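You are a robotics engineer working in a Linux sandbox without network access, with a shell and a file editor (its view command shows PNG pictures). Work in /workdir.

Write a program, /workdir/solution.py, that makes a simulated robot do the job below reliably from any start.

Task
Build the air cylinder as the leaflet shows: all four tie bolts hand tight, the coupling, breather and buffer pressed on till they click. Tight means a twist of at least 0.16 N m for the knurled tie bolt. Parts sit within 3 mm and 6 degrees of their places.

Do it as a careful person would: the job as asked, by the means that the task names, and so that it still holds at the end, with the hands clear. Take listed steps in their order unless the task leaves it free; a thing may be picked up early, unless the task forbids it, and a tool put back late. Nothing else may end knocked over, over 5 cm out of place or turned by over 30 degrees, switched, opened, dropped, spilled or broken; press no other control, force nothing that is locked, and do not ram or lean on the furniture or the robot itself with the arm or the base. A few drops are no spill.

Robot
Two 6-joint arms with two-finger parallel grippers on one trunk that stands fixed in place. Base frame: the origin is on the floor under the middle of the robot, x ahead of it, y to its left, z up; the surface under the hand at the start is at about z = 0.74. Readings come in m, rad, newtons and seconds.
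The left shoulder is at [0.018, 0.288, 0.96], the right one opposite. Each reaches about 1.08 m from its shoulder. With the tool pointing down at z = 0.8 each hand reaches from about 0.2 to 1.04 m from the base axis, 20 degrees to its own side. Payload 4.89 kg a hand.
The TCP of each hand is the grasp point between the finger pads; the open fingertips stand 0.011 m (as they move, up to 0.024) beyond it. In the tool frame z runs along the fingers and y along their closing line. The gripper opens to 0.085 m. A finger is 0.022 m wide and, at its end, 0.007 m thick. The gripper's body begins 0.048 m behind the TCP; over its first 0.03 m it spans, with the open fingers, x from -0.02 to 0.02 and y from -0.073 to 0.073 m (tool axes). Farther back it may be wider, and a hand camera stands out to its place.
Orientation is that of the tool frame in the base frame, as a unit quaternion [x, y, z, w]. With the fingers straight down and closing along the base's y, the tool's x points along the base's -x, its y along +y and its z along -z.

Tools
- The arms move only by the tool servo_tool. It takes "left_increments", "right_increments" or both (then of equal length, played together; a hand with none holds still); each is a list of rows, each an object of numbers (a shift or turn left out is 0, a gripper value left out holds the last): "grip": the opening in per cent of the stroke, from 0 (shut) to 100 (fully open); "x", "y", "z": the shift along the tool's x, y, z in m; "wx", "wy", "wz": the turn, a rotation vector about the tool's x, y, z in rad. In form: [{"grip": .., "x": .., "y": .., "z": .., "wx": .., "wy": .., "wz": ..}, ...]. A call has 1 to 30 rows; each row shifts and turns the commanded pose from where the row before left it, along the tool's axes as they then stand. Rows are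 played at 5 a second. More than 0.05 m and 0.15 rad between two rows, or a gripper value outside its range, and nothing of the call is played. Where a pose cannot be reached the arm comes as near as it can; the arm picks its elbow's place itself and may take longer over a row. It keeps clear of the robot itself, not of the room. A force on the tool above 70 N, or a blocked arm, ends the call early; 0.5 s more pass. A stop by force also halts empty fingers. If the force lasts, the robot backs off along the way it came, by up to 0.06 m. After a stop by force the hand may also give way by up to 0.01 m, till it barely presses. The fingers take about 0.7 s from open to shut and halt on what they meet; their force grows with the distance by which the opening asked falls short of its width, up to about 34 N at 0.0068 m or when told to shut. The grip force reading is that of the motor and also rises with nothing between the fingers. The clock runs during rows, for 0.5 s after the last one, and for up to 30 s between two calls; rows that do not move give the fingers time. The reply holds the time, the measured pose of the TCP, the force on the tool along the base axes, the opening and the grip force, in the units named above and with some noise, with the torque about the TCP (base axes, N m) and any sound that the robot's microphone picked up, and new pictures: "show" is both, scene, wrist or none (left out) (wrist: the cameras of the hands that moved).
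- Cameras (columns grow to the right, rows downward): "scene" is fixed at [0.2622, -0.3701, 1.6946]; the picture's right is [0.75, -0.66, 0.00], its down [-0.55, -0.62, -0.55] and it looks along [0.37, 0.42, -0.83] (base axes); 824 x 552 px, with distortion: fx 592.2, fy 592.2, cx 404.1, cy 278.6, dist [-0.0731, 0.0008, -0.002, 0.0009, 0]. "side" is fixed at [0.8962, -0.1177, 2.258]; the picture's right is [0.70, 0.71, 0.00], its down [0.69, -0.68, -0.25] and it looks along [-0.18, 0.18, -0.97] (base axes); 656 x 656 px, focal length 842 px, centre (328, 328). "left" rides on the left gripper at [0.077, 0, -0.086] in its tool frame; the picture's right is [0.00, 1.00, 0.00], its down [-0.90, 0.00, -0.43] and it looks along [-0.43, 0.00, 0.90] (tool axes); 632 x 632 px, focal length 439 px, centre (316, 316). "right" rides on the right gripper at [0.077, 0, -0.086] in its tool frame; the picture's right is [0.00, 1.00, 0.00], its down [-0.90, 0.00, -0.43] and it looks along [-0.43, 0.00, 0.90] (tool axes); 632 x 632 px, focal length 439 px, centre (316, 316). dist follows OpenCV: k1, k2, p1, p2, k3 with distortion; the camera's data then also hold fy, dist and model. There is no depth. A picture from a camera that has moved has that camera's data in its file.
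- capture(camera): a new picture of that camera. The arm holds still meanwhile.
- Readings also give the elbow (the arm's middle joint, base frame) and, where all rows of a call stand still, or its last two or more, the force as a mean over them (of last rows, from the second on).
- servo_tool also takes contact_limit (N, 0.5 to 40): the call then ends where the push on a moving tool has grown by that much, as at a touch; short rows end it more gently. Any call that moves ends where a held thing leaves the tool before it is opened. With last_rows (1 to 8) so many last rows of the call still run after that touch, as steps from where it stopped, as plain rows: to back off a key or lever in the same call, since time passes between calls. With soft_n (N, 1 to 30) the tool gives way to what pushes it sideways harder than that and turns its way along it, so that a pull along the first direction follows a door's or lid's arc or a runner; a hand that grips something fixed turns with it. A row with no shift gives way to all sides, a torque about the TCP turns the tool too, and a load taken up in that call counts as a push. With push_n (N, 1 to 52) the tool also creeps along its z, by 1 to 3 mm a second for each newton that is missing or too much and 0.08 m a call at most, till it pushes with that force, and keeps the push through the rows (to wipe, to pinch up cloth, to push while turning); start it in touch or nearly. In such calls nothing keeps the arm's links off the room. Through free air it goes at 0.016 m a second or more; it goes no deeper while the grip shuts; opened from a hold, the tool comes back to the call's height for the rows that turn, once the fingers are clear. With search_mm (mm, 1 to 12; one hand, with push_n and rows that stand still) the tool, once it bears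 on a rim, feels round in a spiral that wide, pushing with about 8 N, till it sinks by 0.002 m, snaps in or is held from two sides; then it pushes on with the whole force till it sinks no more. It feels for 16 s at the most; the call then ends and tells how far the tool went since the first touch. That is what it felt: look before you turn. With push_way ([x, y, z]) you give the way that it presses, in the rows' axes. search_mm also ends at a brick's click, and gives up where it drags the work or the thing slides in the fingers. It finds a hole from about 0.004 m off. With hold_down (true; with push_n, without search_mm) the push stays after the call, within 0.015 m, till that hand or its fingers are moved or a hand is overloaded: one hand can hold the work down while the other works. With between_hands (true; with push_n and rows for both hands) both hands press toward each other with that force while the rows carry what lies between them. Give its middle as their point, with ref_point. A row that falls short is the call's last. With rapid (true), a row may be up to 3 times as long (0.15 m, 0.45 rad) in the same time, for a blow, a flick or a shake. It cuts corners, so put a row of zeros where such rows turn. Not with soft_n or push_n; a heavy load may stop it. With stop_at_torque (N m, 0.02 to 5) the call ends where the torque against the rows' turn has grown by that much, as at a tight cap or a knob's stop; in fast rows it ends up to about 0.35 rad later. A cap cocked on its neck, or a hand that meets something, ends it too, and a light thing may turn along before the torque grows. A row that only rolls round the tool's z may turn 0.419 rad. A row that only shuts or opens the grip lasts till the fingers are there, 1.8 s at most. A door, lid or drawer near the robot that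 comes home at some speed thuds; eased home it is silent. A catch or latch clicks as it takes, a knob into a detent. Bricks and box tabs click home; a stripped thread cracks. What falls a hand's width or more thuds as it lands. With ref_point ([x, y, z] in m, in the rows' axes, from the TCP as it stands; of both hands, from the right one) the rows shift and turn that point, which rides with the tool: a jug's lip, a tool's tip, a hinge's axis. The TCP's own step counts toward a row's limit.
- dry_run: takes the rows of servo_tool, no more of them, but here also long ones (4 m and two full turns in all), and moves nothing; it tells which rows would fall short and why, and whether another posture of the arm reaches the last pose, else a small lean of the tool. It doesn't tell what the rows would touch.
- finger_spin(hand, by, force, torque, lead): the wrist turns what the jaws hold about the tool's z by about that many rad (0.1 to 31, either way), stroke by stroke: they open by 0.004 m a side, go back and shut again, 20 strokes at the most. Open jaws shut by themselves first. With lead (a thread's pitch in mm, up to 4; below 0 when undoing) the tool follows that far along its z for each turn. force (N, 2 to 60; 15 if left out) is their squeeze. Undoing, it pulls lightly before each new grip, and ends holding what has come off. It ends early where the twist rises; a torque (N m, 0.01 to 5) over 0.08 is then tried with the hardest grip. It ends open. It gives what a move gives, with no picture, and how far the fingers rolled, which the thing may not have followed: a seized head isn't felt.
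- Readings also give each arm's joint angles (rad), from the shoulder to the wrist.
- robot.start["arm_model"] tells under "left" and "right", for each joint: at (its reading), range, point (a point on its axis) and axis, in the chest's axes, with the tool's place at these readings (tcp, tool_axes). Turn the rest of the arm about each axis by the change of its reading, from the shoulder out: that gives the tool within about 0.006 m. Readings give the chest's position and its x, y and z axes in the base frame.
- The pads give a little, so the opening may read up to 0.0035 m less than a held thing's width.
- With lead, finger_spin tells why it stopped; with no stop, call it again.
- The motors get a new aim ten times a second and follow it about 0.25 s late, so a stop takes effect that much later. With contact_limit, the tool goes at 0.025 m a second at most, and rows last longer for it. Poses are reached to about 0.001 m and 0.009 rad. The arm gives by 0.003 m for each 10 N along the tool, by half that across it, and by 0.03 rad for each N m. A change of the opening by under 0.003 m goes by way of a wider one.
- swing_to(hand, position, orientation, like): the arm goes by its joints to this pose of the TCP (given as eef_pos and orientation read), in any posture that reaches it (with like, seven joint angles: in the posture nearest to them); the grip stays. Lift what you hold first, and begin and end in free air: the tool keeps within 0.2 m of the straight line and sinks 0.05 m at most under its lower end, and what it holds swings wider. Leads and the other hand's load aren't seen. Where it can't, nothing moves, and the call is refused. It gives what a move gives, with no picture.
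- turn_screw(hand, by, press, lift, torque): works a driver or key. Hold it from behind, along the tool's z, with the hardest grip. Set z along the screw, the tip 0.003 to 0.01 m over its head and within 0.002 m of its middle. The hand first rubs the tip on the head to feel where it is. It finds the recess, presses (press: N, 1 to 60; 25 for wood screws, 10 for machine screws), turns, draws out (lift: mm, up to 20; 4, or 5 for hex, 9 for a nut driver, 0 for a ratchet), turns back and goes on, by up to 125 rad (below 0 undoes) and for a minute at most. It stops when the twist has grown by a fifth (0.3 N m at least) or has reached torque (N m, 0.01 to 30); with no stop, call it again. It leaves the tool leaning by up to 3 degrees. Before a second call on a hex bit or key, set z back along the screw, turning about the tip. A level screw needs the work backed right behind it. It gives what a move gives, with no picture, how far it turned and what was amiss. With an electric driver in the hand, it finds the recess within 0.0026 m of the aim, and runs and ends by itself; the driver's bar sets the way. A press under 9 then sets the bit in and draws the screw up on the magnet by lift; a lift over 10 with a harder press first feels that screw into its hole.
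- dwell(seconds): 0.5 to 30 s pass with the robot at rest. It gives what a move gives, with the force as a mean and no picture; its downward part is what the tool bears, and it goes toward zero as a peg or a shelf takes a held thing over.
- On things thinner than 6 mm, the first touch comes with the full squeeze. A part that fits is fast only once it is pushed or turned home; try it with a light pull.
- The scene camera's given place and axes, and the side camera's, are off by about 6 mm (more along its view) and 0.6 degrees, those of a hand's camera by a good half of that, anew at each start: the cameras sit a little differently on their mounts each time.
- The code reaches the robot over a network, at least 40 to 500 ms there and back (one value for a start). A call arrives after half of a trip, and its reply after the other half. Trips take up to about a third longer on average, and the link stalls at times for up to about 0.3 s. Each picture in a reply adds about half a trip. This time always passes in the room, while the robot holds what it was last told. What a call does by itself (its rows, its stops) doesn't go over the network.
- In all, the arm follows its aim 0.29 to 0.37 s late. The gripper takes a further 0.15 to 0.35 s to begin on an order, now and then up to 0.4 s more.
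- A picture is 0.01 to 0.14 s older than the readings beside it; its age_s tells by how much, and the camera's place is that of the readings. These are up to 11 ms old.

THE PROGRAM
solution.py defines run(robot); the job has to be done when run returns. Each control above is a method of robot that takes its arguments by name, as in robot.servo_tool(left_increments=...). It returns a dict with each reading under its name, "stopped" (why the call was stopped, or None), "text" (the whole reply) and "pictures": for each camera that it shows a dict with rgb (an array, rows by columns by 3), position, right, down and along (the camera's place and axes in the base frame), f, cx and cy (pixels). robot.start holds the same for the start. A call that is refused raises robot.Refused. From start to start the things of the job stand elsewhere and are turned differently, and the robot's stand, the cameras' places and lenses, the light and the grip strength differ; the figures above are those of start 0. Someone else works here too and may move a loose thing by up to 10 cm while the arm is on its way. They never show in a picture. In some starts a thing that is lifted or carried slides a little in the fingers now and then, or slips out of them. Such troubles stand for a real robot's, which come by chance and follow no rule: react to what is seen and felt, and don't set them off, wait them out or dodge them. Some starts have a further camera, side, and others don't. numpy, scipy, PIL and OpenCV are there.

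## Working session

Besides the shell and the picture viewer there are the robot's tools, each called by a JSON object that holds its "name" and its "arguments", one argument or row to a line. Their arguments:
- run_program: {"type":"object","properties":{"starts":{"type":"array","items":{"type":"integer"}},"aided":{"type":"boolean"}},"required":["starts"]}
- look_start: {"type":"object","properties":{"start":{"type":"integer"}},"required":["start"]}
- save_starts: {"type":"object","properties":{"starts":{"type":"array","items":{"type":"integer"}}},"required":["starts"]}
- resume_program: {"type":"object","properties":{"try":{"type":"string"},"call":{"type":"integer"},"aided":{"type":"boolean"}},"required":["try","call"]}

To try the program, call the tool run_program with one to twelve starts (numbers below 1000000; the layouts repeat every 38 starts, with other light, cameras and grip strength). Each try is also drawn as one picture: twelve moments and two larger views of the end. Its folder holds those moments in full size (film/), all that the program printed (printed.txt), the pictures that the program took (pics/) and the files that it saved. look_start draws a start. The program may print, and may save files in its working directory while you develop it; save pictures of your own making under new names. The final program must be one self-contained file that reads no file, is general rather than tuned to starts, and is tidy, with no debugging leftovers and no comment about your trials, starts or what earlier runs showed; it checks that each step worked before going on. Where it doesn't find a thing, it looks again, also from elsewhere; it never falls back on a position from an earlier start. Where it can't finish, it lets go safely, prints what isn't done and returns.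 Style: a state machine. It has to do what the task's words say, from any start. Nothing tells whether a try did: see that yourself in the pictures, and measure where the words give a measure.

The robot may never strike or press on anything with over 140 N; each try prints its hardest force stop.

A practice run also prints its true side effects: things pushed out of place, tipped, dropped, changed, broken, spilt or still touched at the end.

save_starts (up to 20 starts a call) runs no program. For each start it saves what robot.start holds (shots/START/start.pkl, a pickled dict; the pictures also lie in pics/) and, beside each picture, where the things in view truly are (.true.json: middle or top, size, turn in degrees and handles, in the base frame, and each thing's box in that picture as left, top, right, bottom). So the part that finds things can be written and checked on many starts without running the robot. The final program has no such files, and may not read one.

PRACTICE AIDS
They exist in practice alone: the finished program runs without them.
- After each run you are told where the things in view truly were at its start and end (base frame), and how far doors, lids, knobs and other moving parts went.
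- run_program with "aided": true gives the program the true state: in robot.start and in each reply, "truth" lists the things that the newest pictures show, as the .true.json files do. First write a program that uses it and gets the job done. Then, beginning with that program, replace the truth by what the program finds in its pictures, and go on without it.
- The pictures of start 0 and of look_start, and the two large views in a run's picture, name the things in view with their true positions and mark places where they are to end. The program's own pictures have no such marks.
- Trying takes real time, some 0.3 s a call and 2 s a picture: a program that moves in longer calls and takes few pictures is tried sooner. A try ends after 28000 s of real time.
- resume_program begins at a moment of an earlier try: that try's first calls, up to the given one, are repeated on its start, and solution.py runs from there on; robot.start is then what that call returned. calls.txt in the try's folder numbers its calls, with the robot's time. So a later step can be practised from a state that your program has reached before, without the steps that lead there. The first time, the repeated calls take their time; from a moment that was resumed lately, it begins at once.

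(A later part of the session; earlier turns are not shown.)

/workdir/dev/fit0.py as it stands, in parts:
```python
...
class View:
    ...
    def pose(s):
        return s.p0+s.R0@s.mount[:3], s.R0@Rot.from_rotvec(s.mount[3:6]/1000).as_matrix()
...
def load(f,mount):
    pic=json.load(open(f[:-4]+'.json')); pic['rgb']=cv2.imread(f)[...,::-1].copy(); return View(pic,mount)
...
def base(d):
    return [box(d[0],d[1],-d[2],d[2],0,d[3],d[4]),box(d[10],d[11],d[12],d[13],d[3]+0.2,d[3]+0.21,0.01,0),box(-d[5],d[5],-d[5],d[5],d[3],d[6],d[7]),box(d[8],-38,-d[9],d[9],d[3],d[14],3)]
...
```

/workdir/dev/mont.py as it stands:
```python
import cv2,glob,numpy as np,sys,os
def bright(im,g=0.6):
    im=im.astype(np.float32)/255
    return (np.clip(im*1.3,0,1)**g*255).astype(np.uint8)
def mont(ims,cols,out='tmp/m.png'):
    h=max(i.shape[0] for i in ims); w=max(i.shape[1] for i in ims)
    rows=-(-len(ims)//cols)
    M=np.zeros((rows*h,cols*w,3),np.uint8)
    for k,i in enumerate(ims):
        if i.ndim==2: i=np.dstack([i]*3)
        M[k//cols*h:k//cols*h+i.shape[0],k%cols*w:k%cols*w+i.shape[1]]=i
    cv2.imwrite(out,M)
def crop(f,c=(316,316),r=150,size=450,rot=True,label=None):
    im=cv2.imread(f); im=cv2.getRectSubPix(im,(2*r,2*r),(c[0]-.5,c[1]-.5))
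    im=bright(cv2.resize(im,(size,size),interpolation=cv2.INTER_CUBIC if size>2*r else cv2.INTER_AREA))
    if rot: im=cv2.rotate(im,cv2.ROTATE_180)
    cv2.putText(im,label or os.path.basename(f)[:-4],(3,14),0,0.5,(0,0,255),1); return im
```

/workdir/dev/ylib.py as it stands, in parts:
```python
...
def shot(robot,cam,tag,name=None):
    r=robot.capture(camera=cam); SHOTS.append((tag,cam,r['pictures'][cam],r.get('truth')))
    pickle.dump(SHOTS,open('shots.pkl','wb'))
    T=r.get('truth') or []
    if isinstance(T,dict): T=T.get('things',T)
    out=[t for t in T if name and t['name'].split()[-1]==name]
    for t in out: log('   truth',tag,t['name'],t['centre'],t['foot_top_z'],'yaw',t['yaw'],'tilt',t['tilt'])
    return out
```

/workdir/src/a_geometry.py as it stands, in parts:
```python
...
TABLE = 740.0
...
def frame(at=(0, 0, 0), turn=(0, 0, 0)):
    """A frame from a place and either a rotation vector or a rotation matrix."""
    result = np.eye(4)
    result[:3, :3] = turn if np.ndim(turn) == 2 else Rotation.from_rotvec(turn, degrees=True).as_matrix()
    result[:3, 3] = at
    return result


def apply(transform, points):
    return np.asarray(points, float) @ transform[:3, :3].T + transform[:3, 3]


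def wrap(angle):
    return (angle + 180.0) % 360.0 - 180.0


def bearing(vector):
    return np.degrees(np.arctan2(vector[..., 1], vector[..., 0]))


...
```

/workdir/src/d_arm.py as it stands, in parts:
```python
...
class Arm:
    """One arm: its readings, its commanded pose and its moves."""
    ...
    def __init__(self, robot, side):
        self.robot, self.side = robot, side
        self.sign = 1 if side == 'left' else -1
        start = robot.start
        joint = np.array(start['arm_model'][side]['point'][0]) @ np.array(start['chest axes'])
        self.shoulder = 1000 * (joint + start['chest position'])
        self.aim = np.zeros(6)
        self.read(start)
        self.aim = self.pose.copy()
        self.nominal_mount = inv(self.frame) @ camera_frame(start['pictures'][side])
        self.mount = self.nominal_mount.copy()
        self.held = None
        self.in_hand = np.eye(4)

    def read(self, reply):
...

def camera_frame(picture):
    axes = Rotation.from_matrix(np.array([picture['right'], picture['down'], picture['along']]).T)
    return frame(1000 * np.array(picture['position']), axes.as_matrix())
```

View /workdir/tmp/m.png

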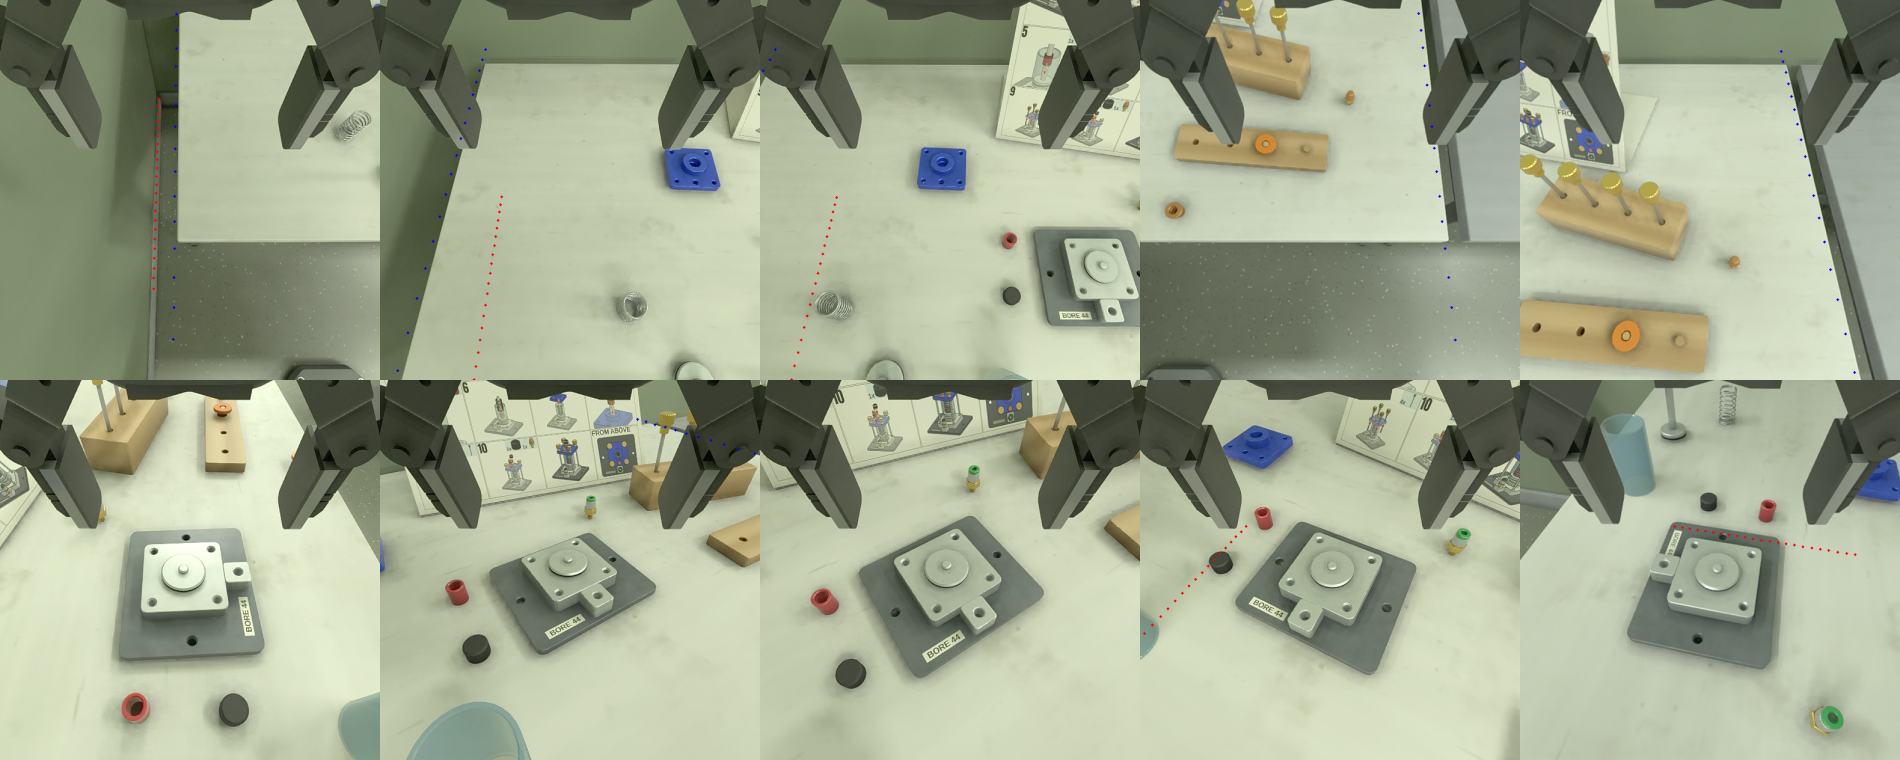

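```bash
cd /workdir/src
cat > b_models.py <<'E'
# ---------------------------------------------------------------- shapes and colours

# Ranges of hue, saturation and brightness, with the table top as white.
PAINTS = {
    'any': ((0, 360), (0, 1), (0, 9)),
    'black': ((0, 360), (0, 0.45), (0, 0.25)),
    'slate': ((0, 360), (0, 0.25), (0.15, 0.5)),
    'steel': ((0, 360), (0, 0.2), (0.35, 0.9)),
    'bright': ((0, 360), (0, 0.2), (0.5, 9)),
    'coil': ((0, 360), (0, 1), (0.2, 9)),
    'red': ((345, 370), (0.55, 1), (0.1, 9)),
    'orange': ((12, 27), (0.72, 1), (0.4, 9)),
    'bronze': ((18, 36), (0.5, 1), (0.25, 9)),
    'wood': ((24, 38), (0.35, 0.68), (0.25, 9)),
    'brass': ((37, 52), (0.55, 1), (0.25, 9)),
    'green': ((115, 165), (0.45, 1), (0.15, 9)),
    'glass': ((180, 215), (0.15, 0.65), (0.3, 9)),
    'blue': ((218, 240), (0.6, 1), (0.15, 9)),
}


class Solid:
    """A convex prism from z0 to z1 whose section is a circle or a rectangle with rounded corners."""

    SIDES = 24

    def __init__(self, paint, z0, z1, half, corner=None, at=(0, 0), taper=0.0, bevel=0.4, turn=(0, 0, 0)):
        self.paint = paint
        half = np.broadcast_to(half, 2)
        corner = half.min() if corner is None else corner
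        bevel = min(bevel, (z1 - z0) / 3, corner / 2)
        angles = (np.arange(self.SIDES) + 0.5) * 2 * np.pi / self.SIDES
        ways = np.column_stack([np.cos(angles), np.sin(angles)]) / np.cos(np.pi / self.SIDES)

        def rim(z, inset):
            flat = at + np.sign(ways) * (half - corner) + ways * (corner - inset)
            return apply(frame(turn=turn), np.column_stack([flat, np.full(self.SIDES, z)]))

        self.corners = np.vstack([rim(z0, bevel), rim(z0 + bevel, 0), rim(z1 - bevel, taper), rim(z1, taper + bevel)])
        self.planes = np.unique(ConvexHull(np.vstack([rim(z0, 0), rim(z1, taper)])).equations.round(5), axis=0)
        self.middle = self.corners.mean(axis=0)
        self.radius = norm(self.corners - self.middle, axis=1).max()

    def hit(self, origin, rays):
        """The distance along each unit ray at which it enters the solid; infinite for a miss."""
        distance = np.full(len(rays), np.inf)
        offset = self.middle - origin
        near = offset @ offset - (rays @ offset) ** 2 < self.radius ** 2
        if near.any():
            slope = rays[near] @ self.planes[:, :3].T + 1e-12
            cut = -(self.planes[:, :3] @ origin + self.planes[:, 3]) / slope
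            enter = np.where(slope < 0, cut, -np.inf).max(axis=1)
            leave = np.where(slope > 0, cut, np.inf).min(axis=1)
            distance[near] = np.where((enter > 0) & (enter < leave), enter, np.inf)
        return distance


def mark(paint, z, half, **options):
    """A hole or a printed patch on a face."""
    return Solid(paint, z, z + 0.05, half, **options)


BOLT_HOLES = ((30, 30), (-30, -30), (30, -30), (-30, 30))
PORT, VENT = (-54, 0), (-31, 0)
LEANING = (0, -60, 0)

# Each shape stands on z = 0. Its first solid is the one that is searched for.
SHAPES = {
    'base': [Solid('slate', 2, 10, (65, 75), 8, at=(-5, 0)),
             Solid('bright', 10, 26, 40, 6),
             Solid('bright', 10, 26, (14, 12), 3, at=(-52, 0)),
             mark('bright', 10.1, (4.6, 20.05), corner=0.1, at=(-58, 40)),
             Solid('bright', 26, 32, 21.7),
             Solid('bright', 32, 36, 4.5)],
    'ring': [Solid('orange', 0, 5, 16), mark('any', 5, 5)],
    'coupling': [Solid('green', 31.5, 36, 6.9), Solid('steel', 18, 31.5, 7.4), Solid('brass', 10, 18, 8.7),
                 Solid('brass', 0, 10, 3.8), mark('any', 36, 3.3)],
    'barrel': [Solid('glass', 0, 85, 25)],
    'piston': [Solid('steel', 9.5, 14, 21.6), Solid('black', 4.5, 9.5, 21.7), Solid('steel', 0, 4.5, 21.6),
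               Solid('steel', 14, 116, 5.9, bevel=1)],
    'tube': [Solid('red', 0, 22, 9.3), mark('any', 22, 6.4)],
    'spring': [Solid('coil', 0, 53.5, 15), mark('any', 53.5, 12)],
    'head': [Solid('blue', 6, 18, 40, 6), Solid('blue', 18, 30, 19), Solid('blue', 0, 6, 21.7),
             mark('any', 30, 9.5), mark('any', 18, 4.5, at=VENT), *(mark('any', 18, 4, at=at) for at in BOLT_HOLES)],
    'bush': [Solid('bronze', 12, 17, 12.5), Solid('bronze', 0, 12, 8.7), mark('any', 17, 6.4)],
    'bolt': [Solid('brass', 114, 128, 11), Solid('brass', 102, 114, 6.4), Solid('steel', 0, 102, 2.8)],
    'breather': [Solid('bronze', 16, 23, 7.4), Solid('bronze', 23, 31, 7.4, taper=2.6),
                 Solid('brass', 10, 16, 8.7), Solid('brass', 0, 10, 3.8)],
    'buffer': [Solid('black', 0, 16, 11, bevel=1)],
    'board': [Solid('wood', 0, 18, (30, 120), 3)],
    'stand': [Solid('wood', 0, 50, (35, 100), 3)],
}


class Thing:
    """A shape at a place."""

    def __init__(self, kind, place, solids=None):
        self.kind, self.frame = kind, place
        self.solids = solids or SHAPES[kind]

    @property
    def foot(self):
        return self.frame[:3, 3]

    @property
    def middle(self):
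        return apply(self.frame, self.solids[0].middle)


def fingertip(gap):
    """How far the fingertips stand beyond the TCP."""
    return float(np.interp(gap, (0, 21, 35, 51, 70, 85), (24, 24.1, 23.2, 20.8, 16, 11)))


def hand_boxes(gap):
    """The hand as boxes in the tool frame: their low and high corners."""
    side, tip = gap / 2, fingertip(gap)
    finger = [((-11, side, tip - 38), (11, side + 7.5, tip)),
              ((-8, side + 7, tip - 40), (8, side + 13.5, tip - 6)),
              ((-20, side, tip - 66), (20, side + 27, tip - 36)),
              ((-20, 0, -102), (20, max(65, side + 33), tip - 58))]
    mirrored = [((low[0], -high[1], low[2]), (high[0], -low[1], high[2])) for low, high in finger]
    body = [((-57, -40, -125), (40, 40, -80)), ((30, -22, -120), (102, 22, -78)), ((-60, -60, -300), (60, 60, -125))]
    return np.array(finger + mirrored + body, float)


def hand_thing(tool, gap):
    solids = [Solid('black', low[2], high[2], (high - low)[:2] / 2, 0.1, at=(high + low)[:2] / 2)
              for low, high in hand_boxes(gap)]
    return Thing('hand', tool, solids)


E
cd /workdir; cat > dev/ov.py <<'E'
import sys,pickle; sys.path.insert(0,'dev')
from mont import *
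exec(open('src/a_geometry.py').read()+open('src/b_models.py').read()+open('src/d_arm.py').read())
from fit0 import View
S={s[0]:s for s in pickle.load(open('runs/007_start0/shots.pkl','rb'))}
S.update({s[0]:s for s in pickle.load(open('runs/013_start0/shots.pkl','rb'))})
M=frame((77,0,-86),np.array([[0,1,0],[-.9025,0,-.4308],[-.4308,0,.9025]]).T)
ims=[]
for own,obs,g in (('coupling_hover','coupling_obs',14.5),('ring_hover','ring_obs',32),('barrel_hover','barrel_hover',50),('piston_hover','piston_hover',11.5),('ring_obs','ring_obs',85),('buffer_hover','buffer_obs',22)):
    T=camera_frame(S[own][2])@inv(M); v=View(S[obs][2],np.load(f'tmp/mount_{S[obs][1]}.npy')); im=bright(v.rgb[...,::-1]).copy()
    h=hand_thing(T,g); uv=np.mgrid[:632,:632].T.reshape(-1,2); p,R=v.pose(); rays=np.c_[(uv-v.c)/v.f,np.ones(len(uv))]@R.T; rays/=norm(rays,axis=1)[:,None]
    d=np.array([np.full(len(uv),1e9)]+[s.hit(apply(inv(T),p),rays@T[:3,:3]) for s in h.solids]).argmin(0).reshape(632,632).astype(np.uint8)
    im[cv2.dilate(d,np.ones((2,2)))!=d]=(0,0,255); ims.append(cv2.rotate(im,cv2.ROTATE_180))
mont(ims,3)
E
python dev/ov.py
```

```text
(no output)
```

View /workdir/tmp/m.png

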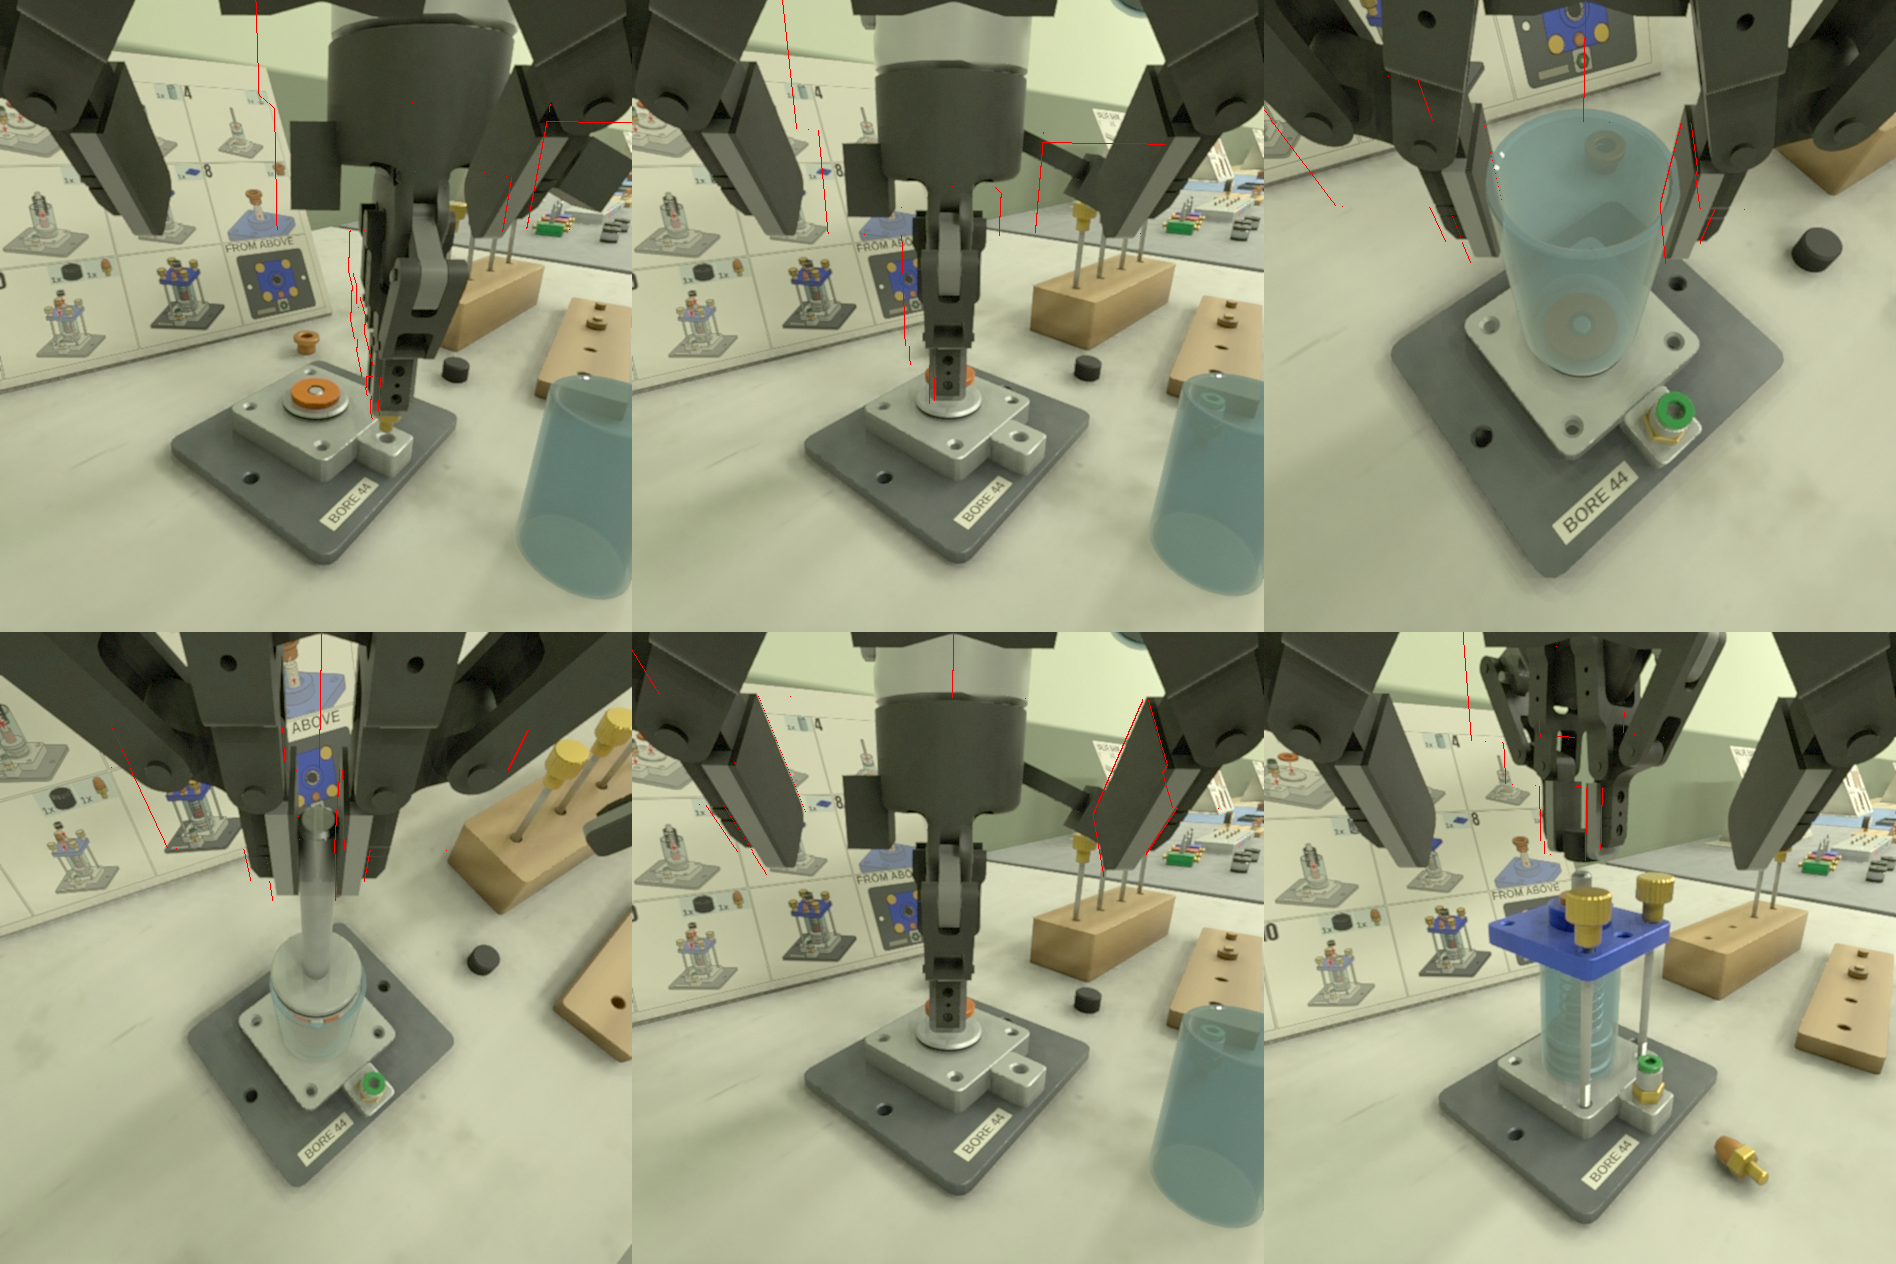

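```bash
cd /workdir/src
python - <<'E'
s=open('b_models.py').read()
s=s.replace("""              ((-20, side, tip - 66), (20, side + 27, tip - 36)),
""","""              ((-15, side, tip - 50), (15, side + 18, tip - 36)),
              ((-20, side, tip - 66), (20, side + 27, tip - 44)),
""")
open('b_models.py','w').write(s)
E
cat > c_vision.py <<'E'
# ---------------------------------------------------------------- seeing

def camera_frame(picture):
    axes = Rotation.from_matrix(np.array([picture['right'], picture['down'], picture['along']]).T)
    return frame(1000 * np.array(picture['position']), axes.as_matrix())


def balanced(rgb):
    """The picture divided by the colour and the smooth shading of the table top in it."""
    image = cv2.GaussianBlur(rgb.astype(np.float32), (0, 0), 0.6) + 1
    small = cv2.resize(image, (79, 79), interpolation=cv2.INTER_AREA)
    light = small.mean(axis=2)
    bright = light > 0.68 * np.percentile(light[:60], 95)
    tint = small / light[..., None]
    white = np.median(tint[bright], axis=0)
    table = (bright & (np.abs(tint - white).max(axis=2) < 0.06)).astype(np.float32) + 1e-3
    for _ in range(3):
        shading = cv2.GaussianBlur(light * table, (0, 0), 9) / cv2.GaussianBlur(table, (0, 0), 9)
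        shading = np.maximum(shading, 0.75 * np.median(light[bright]))
        table = np.where(light > 0.95 * shading, table, np.float32(1e-3))
    return image / (cv2.resize(shading, image.shape[1::-1])[..., None] * white)


def likeness(colours, paint):
    """How well each colour of an image fits a paint, from 0 to 1."""
    hue, saturation, value = np.moveaxis(cv2.cvtColor(colours, cv2.COLOR_RGB2HSV), 2, 0)
    hues, saturations, values = PAINTS[paint]
    misses = ((np.abs(wrap(hue - sum(hues) / 2)) - (hues[1] - hues[0]) / 2) / 5,
              np.maximum(saturations[0] - saturation, saturation - saturations[1]) / 0.07,
              np.maximum(values[0] - value, value - values[1]) / 0.06)
    return np.exp(-sum(np.maximum(miss, 0) ** 2 for miss in misses))


@dataclass
class Edges:
    """Points of a thing's outline, each with the edges that the picture has across it."""

    points: np.ndarray
    pixels: np.ndarray
    normals: np.ndarray
    pulls: np.ndarray       # pixels along the normal for each mm that the point moves
    weights: np.ndarray
    offsets: np.ndarray     # pixels along the normal to each edge
    strengths: np.ndarray

    @staticmethod
    def join(parts):
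        return Edges(*map(np.concatenate, zip(*(vars(part).values() for part in parts))))

    def closeness(self, shifts, tolerance):
        return self.strengths / (1 + ((self.offsets - shifts[..., None]) / np.float32(tolerance)) ** 2) ** 2

    def matches(self, shifts, tolerance):
        """For each shifted point, the offset of its best edge and how good that is."""
        closeness = self.closeness(shifts, tolerance)
        return self.offsets[np.arange(len(closeness)), closeness.argmax(axis=1)], closeness.max(axis=1) * self.weights


class View:
    """A picture of a hand's camera, with the hands as they stood."""

    def __init__(self, picture, arm, arms):
        self.arm = arm
        self.tool = frame(arm.frame[:3, 3], (camera_frame(picture) @ inv(arm.nominal_mount))[:3, :3])
        self.focal, self.centre = picture['f'], np.array([picture['cx'], picture['cy']]) - 0.5
        self.image = balanced(picture['rgb'])
        self.size = np.array(self.image.shape[1::-1])
        self.hands = [hand_thing(each.frame, each.gap) for each in arms]

    @property
    def frame(self):
        return self.tool @ self.arm.mount

    def project(self, points):
        local = apply(inv(self.frame), points)
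        return self.focal * local[..., :2] / np.maximum(local[..., 2:], 1) + self.centre

    def inside(self, pixels, margin=4):
        return ((pixels > margin) & (pixels < self.size - 1 - margin)).all(axis=-1)

    def scale(self, point):
        """Pixels per mm at a point."""
        return self.focal / max(apply(inv(self.frame), point)[2], 50)

    def cast(self, pixels, things):
        """For each pixel the number of the solid seen there, counting through things and hands; else -1."""
        camera = self.frame
        rays = np.column_stack([(pixels - self.centre) / self.focal, np.ones(len(pixels))]) @ camera[:3, :3].T
        rays /= norm(rays, axis=1, keepdims=True)
        distances = [np.full(len(rays), 1e6)]
        for thing in (*things, *self.hands):
            origin, local = apply(inv(thing.frame), camera[:3, 3]), rays @ thing.frame[:3, :3]
            distances += [solid.hit(origin, local) for solid in thing.solids]
        return np.argmin(distances, axis=0) - 1

    def uncovered(self, things):
        """A mask of the pixels that show neither the hands nor these things."""
        grid = np.moveaxis(np.mgrid[1.5:self.size[1]:4, 1.5:self.size[0]:4][::-1], 0, 2)
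        free = (self.cast(grid.reshape(-1, 2), things) < 0).reshape(grid.shape[:2]).astype(np.float32)
        return cv2.resize(cv2.erode(free, np.ones((3, 3))), tuple(self.size))

    def layer(self, thing):
        """The image in which a thing stands out: for the spring's wire, the strength of fine stripes."""
        if thing.solids[0].paint != 'coil':
            return self.image
        width = 2 * int(np.clip(2.2 * self.scale(thing.middle), 2, 9)) + 1
        disc, grey = cv2.getStructuringElement(cv2.MORPH_ELLIPSE, (width, width)), self.image[..., 1].copy()
        return cv2.merge([cv2.morphologyEx(grey, cv2.MORPH_CLOSE, disc) - cv2.morphologyEx(grey, cv2.MORPH_OPEN, disc)] * 3)

    def outline(self, thing):
        """Points round each solid as seen from here, their outward normals, and the solids' numbers."""
        points, normals, owners = [], [], []
        for number, solid in enumerate(thing.solids):
            corners = apply(thing.frame, solid.corners)
            flat = self.project(corners)
            first = cv2.convexHull(flat.astype(np.float32), returnPoints=False)[:, 0]
            second = np.roll(first, -1)
            sides = flat[second] - flat[first]
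            lengths = norm(sides, axis=1) + 1e-9
            ends = np.cumsum(lengths)
            along = np.arange(0, ends[-1], max(2.5, ends[-1] / 90))
            side = np.searchsorted(ends, along)
            share = ((ends[side] - along) / lengths[side])[:, None]
            points.append(share * corners[first[side]] + (1 - share) * corners[second[side]])
            normals.append(sides[side, ::-1] * (1, -1) / lengths[side, None])
            owners.append(np.full(len(side), number))
        return map(np.concatenate, (points, normals, owners))

    def trace(self, thing, others, reach):
        """The visible outline of a thing with the edges within some pixels of it, or None."""
        points, normals, owners = self.outline(thing)
        pixels = self.project(points)
        if not self.inside(pixels).any():
            return None
        paints = np.array([s.paint for each in (thing, *others, *self.hands) for s in each.solids] + ['none'])
        inner, outer = np.split(self.cast(np.vstack([pixels - 0.8 * normals, pixels + 2 * normals]), [thing, *others]), 2)
        seen = self.inside(pixels) & (inner == owners) & (outer != owners)
        if seen.sum() < 6:
            return None
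        points, pixels, normals = points[seen], pixels[seen], normals[seen]
        inner, outer = paints[inner[seen]], paints[outer[seen]]
        offsets, strengths = find_edges(self.layer(thing), pixels, normals, inner, inner != outer, reach)
        local = apply(inv(self.frame), points)
        pulls = np.column_stack([normals * self.focal, -(normals * (pixels - self.centre)).sum(axis=1)]) / local[:, 2:]
        weights = np.where((inner == outer) | (inner == 'any'), 0.5, 1.0)
        return Edges(points, pixels, normals, pulls @ self.frame[:3, :3].T, weights, offsets, strengths)

    def filling(self, thing, others):
        """How well the pixels that should show a thing have its colours."""
        flat = self.project(apply(thing.frame, np.vstack([solid.corners for solid in thing.solids])))
        lines = np.linspace(np.clip(flat.min(axis=0), 0, self.size - 1), np.clip(flat.max(axis=0), 0, self.size - 1), 22)
        pixels = np.dstack(np.meshgrid(*lines.T)).reshape(-1, 2).round().astype(int)
        shown = self.cast(pixels, [thing, *others])
        colours = self.layer(thing)[pixels[:, 1], pixels[:, 0]][None]
        return np.concatenate([likeness(colours, solid.paint)[0, shown == number]
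                               for number, solid in enumerate(thing.solids) if solid.paint != 'any'])


def find_edges(image, pixels, normals, paints, bordered, reach):
    """The four best edges along each normal. An edge is good if it is sharp and a paint ends at it."""
    steps = np.arange(-np.ceil(reach) - 2, np.ceil(reach) + 2.1, 0.5)
    lines = pixels[:, None] + steps[:, None] * normals[:, None]
    beside = (normals[:, ::-1] * (1, -1))[:, None]
    colours = sum(cv2.remap(image, (lines + k * beside).astype(np.float32), None, cv2.INTER_CUBIC,
                            borderMode=cv2.BORDER_REPLICATE) for k in (-1, 0, 1)).clip(0) / 3
    tones = np.sqrt(colours + 0.3)
    slope = norm(tones[:, 2:] - tones[:, :-2], axis=2)
    before, here, after = slope[:, 2:-4], slope[:, 3:-3], slope[:, 4:-2]
    like = np.ones(colours.shape[:2], np.float32)
    for paint in set(paints) - {'any'}:
        like[paints == paint] = likeness(colours[paints == paint], paint)
    ending = 1 - 0.55 * like[:, 8:] * (bordered & (paints != 'any'))[:, None]
    strength = ((here >= before) & (here > after)) * here ** 2 / (here ** 2 + 0.025 ** 2)
    strength = strength * (0.25 + 0.75 * like[:, :-8]) * ending
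    offset = steps[4:-4] + (0.25 * (before - after) / np.minimum(before - 2 * here + after, -1e-6)).clip(-1, 1)
    best = np.argsort(-strength, axis=1)[:, :4]
    return (np.take_along_axis(values, best, axis=1).astype(np.float32) for values in (offset, strength))


def trace_all(thing, views, others, reach_mm):
    traces = [view.trace(thing, others, min(3 + reach_mm * view.scale(thing.middle), 45)) for view in views]
    traces = [trace for trace in traces if trace]
    return Edges.join(traces) if traces else None


def best_step(edges, effect, taken, widths):
    """The step that puts an outline on its edges: a narrowing random search, then least squares.

    Steps count in standard deviations; effect holds the pixels that each one moves each point.
    """
    random = np.random.default_rng(0)
    trials = np.zeros((1, effect.shape[1]))
    typical = np.sqrt((effect ** 2).sum(axis=1).mean())
    for width in widths:
        scatter = width * random.normal(size=(400, effect.shape[1]))
        trials = np.vstack([trials, trials[random.integers(len(trials), size=400)] + scatter])
        closeness = edges.closeness((trials @ effect.T).astype(np.float32), max(1.5, 0.5 * width * typical))
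        merit = closeness.max(axis=2) @ edges.weights - 0.5 * ((trials + taken) ** 2).sum(axis=1)
        trials = trials[np.argsort(-merit)[:12]]
    step = trials[0]
    for _ in range(6):
        offsets, weights = edges.matches(effect @ step, 1.5)
        step = np.linalg.solve(effect.T * weights @ effect + np.eye(len(step)), effect.T @ (weights * offsets) - taken)
    return step


def fit(thing, views, others, spread, axes=None):
    """Moves a thing to where the views show it and tells how well they do, from 0 to 1.

    The spread is the doubt about its shift along and its turn about the axes of a frame.
    """
    spread = np.array(spread, float)
    axes = frame(thing.foot) if axes is None else axes
    others = [other for other in others if other is not thing]
    taken = np.zeros(6)
    corners = apply(inv(axes) @ thing.frame, np.vstack([solid.corners for solid in thing.solids]))
    doubt = np.hypot(spread[:3].max(), norm(np.cross(np.radians(spread[3:]), corners), axis=1).max())
    for reach, widths in ((2.2 * doubt, (1, 0.45, 0.2, 0.08)), (0.3 * doubt, (0.1,)), (0, ())):
        edges = trace_all(thing, views, others, reach)
        if edges is None:
            return 0.0
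        pulls = edges.pulls @ axes[:3, :3]
        effect = np.hstack([pulls, np.radians(np.cross(apply(inv(axes), edges.points), pulls))]) * spread
        step = best_step(edges, effect, taken, widths)
        taken += step
        moved = axes @ frame(*np.split(step * spread, 2))
        thing.frame = moved @ inv(axes) @ thing.frame
        axes = frame(moved[:3, 3], axes[:3, :3])
    support = edges.matches(effect @ step, 2.0)[1].sum() / (edges.weights.sum() + 4)
    filling = np.concatenate([view.filling(thing, others) for view in views])
    return float(support * np.sqrt(filling.sum() / (len(filling) + 1)))


class TopView:
    """The bench from above, as a grid that the views are drawn onto."""

    ORIGIN, CELL, CELLS = np.array([500.0, -900.0]), 2.0, (420, 900)

    @classmethod
    def average(cls, views, images, masks, height):
        """The mean of the images on a level plane, and how many of them show each cell."""
        plane = np.array([[cls.CELL, 0, cls.ORIGIN[0]], [0, cls.CELL, cls.ORIGIN[1]], [0, 0, height], [0, 0, 1]])
        total = np.zeros((*cls.CELLS[::-1], 2), np.float32)
        rows, columns = np.ogrid[:cls.CELLS[1], :cls.CELLS[0]]
        for view, image, mask in zip(views, images, masks):
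            lens = np.array([[view.focal, 0, view.centre[0]], [0, view.focal, view.centre[1]], [0, 0, 1]])
            warp = lens @ (inv(view.frame) @ plane)[:3]
            depth = warp[2, 0] * columns + warp[2, 1] * rows + warp[2, 2]
            drawn = cv2.warpPerspective(np.dstack([image * mask, mask]), warp, cls.CELLS,
                                        flags=cv2.INTER_LINEAR | cv2.WARP_INVERSE_MAP)
            total += drawn * ((depth > 40) & (depth < 650))[..., None]
        return total[..., 0] / (total[..., 1] + 0.3), total[..., 1]

    @classmethod
    def footprint(cls, solid, place):
        """A filter that answers to a patch of a solid's shape with nothing like it all round."""
        flat = ((solid.corners - solid.middle) @ place[:3, :3].T)[:, :2] / cls.CELL
        half = int(np.abs(flat).max()) + 7
        patch = np.zeros((2 * half + 1, 2 * half + 1), np.float32)
        cv2.fillConvexPoly(patch, cv2.convexHull((flat + half).round().astype(np.int32)), 1)
        border = cv2.dilate(patch, cv2.getStructuringElement(cv2.MORPH_ELLIPSE, (11, 11))) - patch
        return patch / patch.sum() - 0.7 * border / border.sum()


def guesses(kind, rests, views, others, area, count):
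    """Frames at which a thing's main colour shows in its shape. The rests differ only by their heading."""
    solid = SHAPES[kind][0]
    height = apply(rests[0], solid.middle)[2]
    maps = [likeness(view.layer(Thing(kind, frame(apply(view.frame, (0, 0, view.frame[2, 3] - height))))), solid.paint)
            for view in views]
    top = TopView.average(views, maps, [view.uncovered(others) for view in views], height)[0]
    low, high = (np.clip((corner - TopView.ORIGIN) / TopView.CELL, 0, TopView.CELLS).astype(int) for corner in area)
    answers = np.array([cv2.filter2D(top, -1, TopView.footprint(solid, rest))[low[1]:high[1], low[0]:high[0]]
                        for rest in rests])
    best = answers.max(axis=0)
    found, least = [], max(0.06, 0.35 * best.max())
    for _ in range(count):
        _, value, _, cell = cv2.minMaxLoc(best)
        if value < least:
            break
        cv2.circle(best, cell, int(solid.radius / TopView.CELL), 0, -1)
        by_heading = answers[:, cell[1], cell[0]]
        for index in np.argsort(-by_heading)[:4]:
            spot = TopView.ORIGIN + TopView.CELL * (low + cell) - apply(rests[index], solid.middle)[:2]
            found.append(frame((*spot, 0)) @ rests[index])
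    return found


def calibrate(base, views, others):
    """Finds how the hand cameras sit on their mounts, together with the base's place, from views of it."""
    arms = list(dict.fromkeys(view.arm for view in views))
    start = base.frame

    def sightings(view, thing):
        edges = view.trace(thing, others, 3)
        if edges is None:
            return []
        offsets, weights = edges.matches(np.zeros(len(edges.points)), 2.0)
        targets = edges.pixels + edges.normals * offsets[:, None]
        return [(view, apply(inv(thing.frame), edges.points), targets, edges.normals * np.sqrt(weights)[:, None])]

    def misses(values):
        base.frame = start @ frame((*values[:2], 0), (0, 0, values[2]))
        for arm, error in zip(arms, values[3:].reshape(-1, 2, 3)):
            arm.mount = arm.nominal_mount @ frame(*error)
        return np.concatenate([((view.project(apply(base.frame, points)) - targets) * normals).sum(axis=1)
                               for view, points, targets, normals in seen] + [0.1 * values[3:]])

    seen = []
    for view in views:
        single = Thing('base', start)
        if fit(single, [view], others, (5, 5, 5, 0.4, 0.4, 1.5)) > 0.3:
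            seen += sightings(view, single)
    values = np.zeros(3 + 6 * len(arms))
    for _ in range(3):
        values = least_squares(misses, values, loss='soft_l1', f_scale=0.3).x
        misses(values)
        seen = [sighting for view in views for sighting in sightings(view, base)]
    return min(fit(base, [view for view in views if view.arm is arm], others, np.zeros(6)) for arm in arms)


E
python - <<'E'
s=open('d_arm.py').read()
s=s[:s.index('def camera_frame')]
open('d_arm.py','w').write(s)
E
cd /workdir; cat > dev/ds.py <<'E'
import sys,pickle,time,types,os; sys.path.insert(0,'dev')
os.environ['OMP_NUM_THREADS']='1'; os.environ['OPENBLAS_NUM_THREADS']='1'
from mont import *
exec(compile(''.join(open(f).read() for f in sorted(glob.glob('src/*.py'))),'main.py','exec'))
open('main.py','w').write(''.join(open(f).read() for f in sorted(glob.glob('src/*.py'))))
np.set_printoptions(suppress=True,precision=2,linewidth=200); cv2.setNumThreads(1)
STARTS=[0, 1, 2, 3, 7, 9, 10, 13, 16, 19, 24, 27]
def truth_thing(t):
    k=t['name'].split()[-1]; p=np.array([*t['centre'][:2],t['foot_top_z'][0]])*1000
    F=frame(p,(0,0,t['yaw']+90))
    if k=='base': F=F@frame((5,0,0))
    return Thing(k,F) if k in SHAPES else None
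def load(s,cal=True):
    st,log=pickle.load(open(f'runs/014_start{s}/data.pkl','rb'))
    rb=types.SimpleNamespace(start=st); A={h:Arm(rb,h) for h in('left','right')}; V=[];T={}
    for tag,h,r in log:
        a=A[h]; pic=r['pictures'][h]; a.frame=camera_frame(pic)@inv(a.nominal_mount); v=View(pic,a,[a]); v.tag=tag; V.append(v)
        for t in r['truth']: T[t['name'],round(t['centre'][1]*1000)//25 if 'tie' in t['name'] else 0]=t
    if cal:
        for h,m in pickle.load(open(f'tmp/mount{s}.pkl','rb')).items(): A[h].mount=m
    out=[]
    for t in map(truth_thing,T.values()):
        if t and not any(o.kind==t.kind and norm(o.foot-t.foot)<10 for o in out): out.append(t)
    return A,V,out,T
def draw(v,thing,others=(),size=240,r=None,label=''):
    f=v.project(apply(thing.frame,np.vstack([s.corners for s in thing.solids]))); c=(f.min(0)+f.max(0))/2; r=r or np.ptp(f,axis=0).max()*0.6+5
    k=size/2/r; M=np.array([[k,0,size/2-k*c[0]],[0,k,size/2-k*c[1]]])
    im=(cv2.warpAffine(v.image[...,::-1],M,(size,size),flags=cv2.INTER_CUBIC).clip(0,1.3)**0.7*210).astype(np.uint8)
    e=v.trace(thing,[o for o in others if o is not thing],3)
    if e:
        w=e.matches(np.zeros(len(e.points)),2)[1]/e.weights
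        for p,q in zip(e.pixels,w): cv2.circle(im,tuple(((M@[*p,1])*16).astype(int).tolist()),12,(0,255,0) if q>.3 else (255,0,255),-1,cv2.LINE_AA,4)
    im=cv2.rotate(im,cv2.ROTATE_180); cv2.putText(im,label,(3,12),0,0.4,(0,0,255),1); return im
E
cat > dev/t_cal.py <<'E'
from ds import *
def one(s):
    A,V,W,T=load(s,False); t0=time.time()
    tb=[w for w in W if w.kind=='base'][0]
    g=guesses('base',[frame((0,0,TABLE),(0,0,a)) for a in range(0,360,10)],V[:12],[],np.array([[560,-700],[1200,700.]]),3)
    b=Thing('base',frame((3,-4,0))@tb.frame); O=[w for w in W if w is not tb]
    sc=calibrate(b,[v for v in V if v.inside(v.project(b.foot),60)],O)
    pickle.dump({h:a.mount for h,a in A.items()},open(f'tmp/mount{s}.pkl','wb'))
    E=[inv(a.nominal_mount)@a.mount for a in A.values()]
    return f"{s} guess {(g[0]-tb.frame)[:2,3]} {sc:.2f} {b.foot-tb.foot} {bearing(b.frame[:3,0]):.2f} "+' '.join(f'{e[:3,3]}{Rotation.from_matrix(e[:3,:3]).as_rotvec(True)}' for e in E)+f' {time.time()-t0:.0f}s'
from multiprocessing import Pool
for r in Pool(2).imap(one,STARTS): print(r)
E
python dev/t_cal.py
```

```text
0 guess [-6.  2.] 0.60 [-0.12  0.13  0.  ] 0.06 [ 0.43 -2.2  -5.41][ 0.18 -0.11 -0.4 ] [-0.74  2.37  9.52][ 0.02  0.31 -0.1 ] 2s
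1 guess [-8. -0.] 0.64 [0.43 0.05 0.  ] 0.10 [ 1.46  0.87 -6.76][ 0.3   0.39 -0.4 ] [-0.89  3.47 -4.19][ 0.31 -0.04  0.16] 2s
2 guess [-159.  685.] 0.64 [-0.1   0.13  0.  ] -0.03 [-1.04 -0.29 -4.28][-0.22  0.09  0.  ] [ 1.96 -0.52 -2.92][-0.04 -0.18 -0.11] 2s
3 guess [-286.  336.] 0.70 [ 0.14 -0.57  0.  ] -0.02 [ 1.27 -0.71 -4.25][-0.11 -0.33 -0.07] [-1.52 -2.06 -8.42][ 0.01 -0.11  0.01] 2s
7 guess [-10.  -0.] 0.62 [-0.09 -0.4   0.  ] -0.02 [-0.24  0.16  4.91][-0.07  0.16  0.13] [-1.61 -2.57 -5.81][-0.26 -0.14  0.39] 2s
9 guess [-83. 681.] 0.62 [-0.37 -0.35  0.  ] 0.05 [-1.88  3.9  -5.94][ 0.12  0.27 -0.11] [ 1.21  1.26 -4.11][-0.31  0.01  0.38] 2s
10 guess [-286.  108.] 0.66 [-0.05  0.12  0.  ] 0.05 [-2.52 -3.86  2.04][-0.23 -0.23  0.06] [ 1.85 -0.88  0.9 ][-0.27  0.37 -0.08] 2s
13 guess [-8.  2.] 0.62 [ 0.47 -0.39  0.  ] -0.07 [-1.04 -0.11 -2.41][ 0.02 -0.07  0.33] [ 1.98 -1.82 -5.63][-0.54 -0.22 -0.1 ] 2s
16 guess [-10.   4.] 0.67 [ 0.08 -0.13  0.  ] 0.00 [-3.33  0.05 -2.4 ][-0.05 -0.04 -0.19] [-3.03  3.01  1.34][-0.01 -0.1  -0.19] 2s
19 guess [-105.  691.] 0.50 [-0.41 -0.05  0.  ] 0.03 [ 1.   -0.68  7.29][-0.35 -0.36  0.08] [-2.95 -2.8  -0.65][-0.15  0.17 -0.01] 2s
24 guess [2. 6.] 0.66 [-0.27 -0.52  0.  ] 0.09 [-2.47  0.41 -4.5 ][ 0.14 -0.19 -0.08] [-4.18 -0.87  2.99][-0.02  0.07 -0.16] 2s
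27 guess [-10.  -2.] 0.60 [-0.3  -0.04  0.  ] 0.03 [ 3.07 -2.59  3.29][-0.32 -0.23  0.18] [0.93 2.1  4.71][0.13 0.46 0.03] 2s
```

```bash
cd /workdir; ls src dev tmp | head -60; cat > dev/t_col.py <<'E'
from ds import *
C={}; ims=[]
for s in STARTS:
    A,V,W,T=load(s)
    for w in W:
        f0=w.frame.copy()
        sc=fit(w,V,W,(1,1,0,1*(w.kind=='bolt'),1*(w.kind=='bolt'),0.5*(w.kind in('head','board','stand','base'))))
        C.setdefault(('sc',w.kind),[]).append([sc,*(w.frame-f0)[:2,3]])
        for v in V:
            flat=v.project(apply(w.frame,np.vstack([x.corners for x in w.solids])))
            if not v.inside(flat).all() or v.scale(w.middle)<0.75: continue
            px=np.dstack(np.meshgrid(*np.linspace(flat.min(0),flat.max(0),16).T)).reshape(-1,2).round().astype(int)
            O=[w]+[o for o in W if o is not w]
            sh=v.cast(np.vstack([px+d for d in((1,1),(-1,1),(1,-1),(-1,-1))]),O).reshape(4,-1); sh=np.where((sh==sh[0]).all(0),sh[0],-1)
            hsv=cv2.cvtColor(v.layer(w)[px[:,1],px[:,0]][None],cv2.COLOR_RGB2HSV)[0]
            for i,x in enumerate(w.solids):
                if x.paint!='any': C.setdefault((w.kind,i,x.paint),[]).append(hsv[sh==i])
        if s in(2,16) and w.kind not in [k for k,ss,_ in ims if ss==s]:
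            v=max(V,key=lambda v:(lambda e:len(e.points) if e else 0)(v.trace(w,[o for o in W if o is not w],3))*v.scale(w.middle))
            ims.append((w.kind,s,draw(v,w,W,label=f'{w.kind} {sc:.2f}')))
for k,x in C.items():
    if k[0]=='sc': x=np.array(x); print(k,'min %.2f med %.2f'%(x[:,0].min(),np.median(x[:,0])),'err',x[:,1:].mean(0),x[:,1:].std(0)); continue
    x=np.vstack(x)
    if len(x)<20: continue
    if k[2]=='red': x[:,0]=(x[:,0]+180)%360+180
    print('  ',k,*np.percentile(x,[5,50,95],axis=0).T.round(2))
mont([i[2] for i in ims],7)
E
python dev/t_col.py
```

```text
dev:
collect1.py
ds.py
exp1.py
fit0.py
fit1.py
fit2.py
hand.py
mont.py
ov.py
prof.py
sh.py
t_cal.py
xlib.py
ylib.py

src:
a_geometry.py
b_models.py
c_vision.py
d_arm.py

tmp:
geo.py
m.png
mount0.pkl
mount1.pkl
mount10.pkl
mount13.pkl
mount16.pkl
mount19.pkl
mount2.pkl
mount24.pkl
mount27.pkl
mount3.pkl
mount7.pkl
mount9.pkl
mount_left.npy
mount_right.npy
stats.py
t.py
('sc', 'ring') min 0.55 med 0.64 err [ 0.05 -0.35] [0.63 0.62]
   ('ring', 0, 'orange') [17.8  23.19 24.52] [0.62 0.84 0.9 ] [0.66 1.06 1.12]
('sc', 'barrel') min 0.53 med 0.67 err [0.1  0.17] [0.53 0.52]
   ('barrel', 0, 'glass') [166.07 200.5  205.53] [0.08 0.27 0.36] [0.56 0.7  0.82]
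('sc', 'piston') min 0.34 med 0.41 err [-0.01  0.03] [0.49 0.26]
   ('piston', 0, 'steel') [134.03 176.11 224.31] [0.03 0.04 0.07] [0.6  0.74 0.88]
   ('piston', 3, 'steel') [126.65 215.28 233.98] [0.02 0.05 0.08] [0.53 0.66 0.78]
('sc', 'tube') min 0.48 med 0.61 err [0.03 0.15] [0.27 0.57]
   ('tube', 0, 'red') [356.46 359.13 364.38] [0.42 0.66 0.74] [0.42 0.65 0.86]
('sc', 'spring') min 0.09 med 0.18 err [-0.58  0.2 ] [0.62 1.  ]
   ('spring', 0, 'coil') [0. 0. 0.] [0. 0. 0.] [0.   0.11 0.38]
('sc', 'head') min 0.63 med 0.71 err [-0.07  0.23] [0.44 0.42]
   ('head', 0, 'blue') [230.75 231.78 233.45] [0.71 0.81 0.85] [0.66 0.85 1.08]
   ('head', 1, 'blue') [230.71 231.98 234.08] [0.75 0.81 0.94] [0.57 0.91 1.14]
('sc', 'bush') min 0.61 med 0.71 err [-0.05 -0.38] [0.45 0.69]
   ('bush', 0, 'bronze') [24.74 27.82 29.39] [0.53 0.68 0.75] [0.57 0.73 1.  ]
   ('bush', 1, 'bronze') [26.52 28.64 30.48] [0.49 0.74 0.84] [0.29 0.4  0.53]
('sc', 'bolt') min 0.29 med 0.40 err [ 0.08 -0.36] [0.62 0.77]
   ('bolt', 0, 'brass') [36.97 45.36 46.83] [0.54 0.71 0.78] [0.65 0.74 0.92]
   ('bolt', 1, 'brass') [35.76 38.28 41.01] [0.43 0.72 0.85] [0.6  0.64 0.72]
   ('bolt', 2, 'steel') [26.67 31.13 35.19] [0.17 0.33 0.45] [0.4  0.55 0.62]
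('sc', 'coupling') min 0.43 med 0.48 err [ 0.04 -0.1 ] [0.63 0.23]
   ('coupling', 0, 'green') [124.06 131.23 134.49] [0.29 0.6  0.72] [0.44 0.66 0.76]
   ('coupling', 1, 'steel') [ 28.87 177.31 277.28] [0.01 0.03 0.32] [0.52 0.62 0.72]
   ('coupling', 2, 'brass') [39.39 42.4  44.1 ] [0.3  0.61 0.72] [0.55 0.67 0.81]
   ('coupling', 3, 'brass') [40.84 44.24 46.14] [0.32 0.66 0.82] [0.32 0.42 0.52]
('sc', 'breather') min 0.41 med 0.49 err [ 0.07 -0.18] [0.5 0.6]
   ('breather', 0, 'bronze') [27.23 30.93 37.58] [0.62 0.73 0.81] [0.52 0.61 0.81]
   ('breather', 1, 'bronze') [24.55 27.52 29.48] [0.52 0.7  0.77] [0.56 0.72 1.05]
   ('breather', 2, 'brass') [35.63 42.3  44.33] [0.18 0.59 0.72] [0.51 0.64 0.8 ]
   ('breather', 3, 'brass') [41.57 44.2  46.01] [0.35 0.68 0.85] [0.3  0.42 0.51]
('sc', 'buffer') min 0.56 med 0.64 err [0.11 0.02] [0.4  0.56]
   ('buffer', 0, 'black') [ 54.33  91.78 223.03] [0.02 0.07 0.28] [0.08 0.19 0.28]
('sc', 'base') min 0.63 med 0.67 err [-0.04 -0.17] [0.27 0.25]
   ('base', 0, 'slate') [167.91 206.23 220.33] [0.08 0.12 0.15] [0.24 0.38 0.48]
   ('base', 1, 'bright') [149.37 187.96 227.62] [0.03 0.05 0.09] [0.44 0.79 1.06]
   ('base', 2, 'bright') [132.46 189.81 229.61] [0.04 0.05 0.1 ] [0.28 0.82 1.09]
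   ('base', 3, 'bright') [ 41.32  66.21 255.74] [0.01 0.05 0.19] [0.45 0.8  1.18]
   ('base', 4, 'bright') [148.85 183.2  231.11] [0.03 0.05 0.09] [0.6  0.81 1.17]
   ('base', 5, 'bright') [136.34 169.62 229.51] [0.03 0.04 0.08] [0.52 0.79 1.1 ]
('sc', 'board') min 0.58 med 0.65 err [-0.29 -0.35] [0.49 0.43]
   ('board', 0, 'wood') [25.58 31.71 33.64] [0.27 0.48 0.55] [0.39 0.83 0.97]
('sc', 'stand') min 0.63 med 0.72 err [-0.03 -0.32] [0.39 0.53]
   ('stand', 0, 'wood') [29.49 32.47 34.56] [0.36 0.5  0.55] [0.43 0.81 0.95]
```

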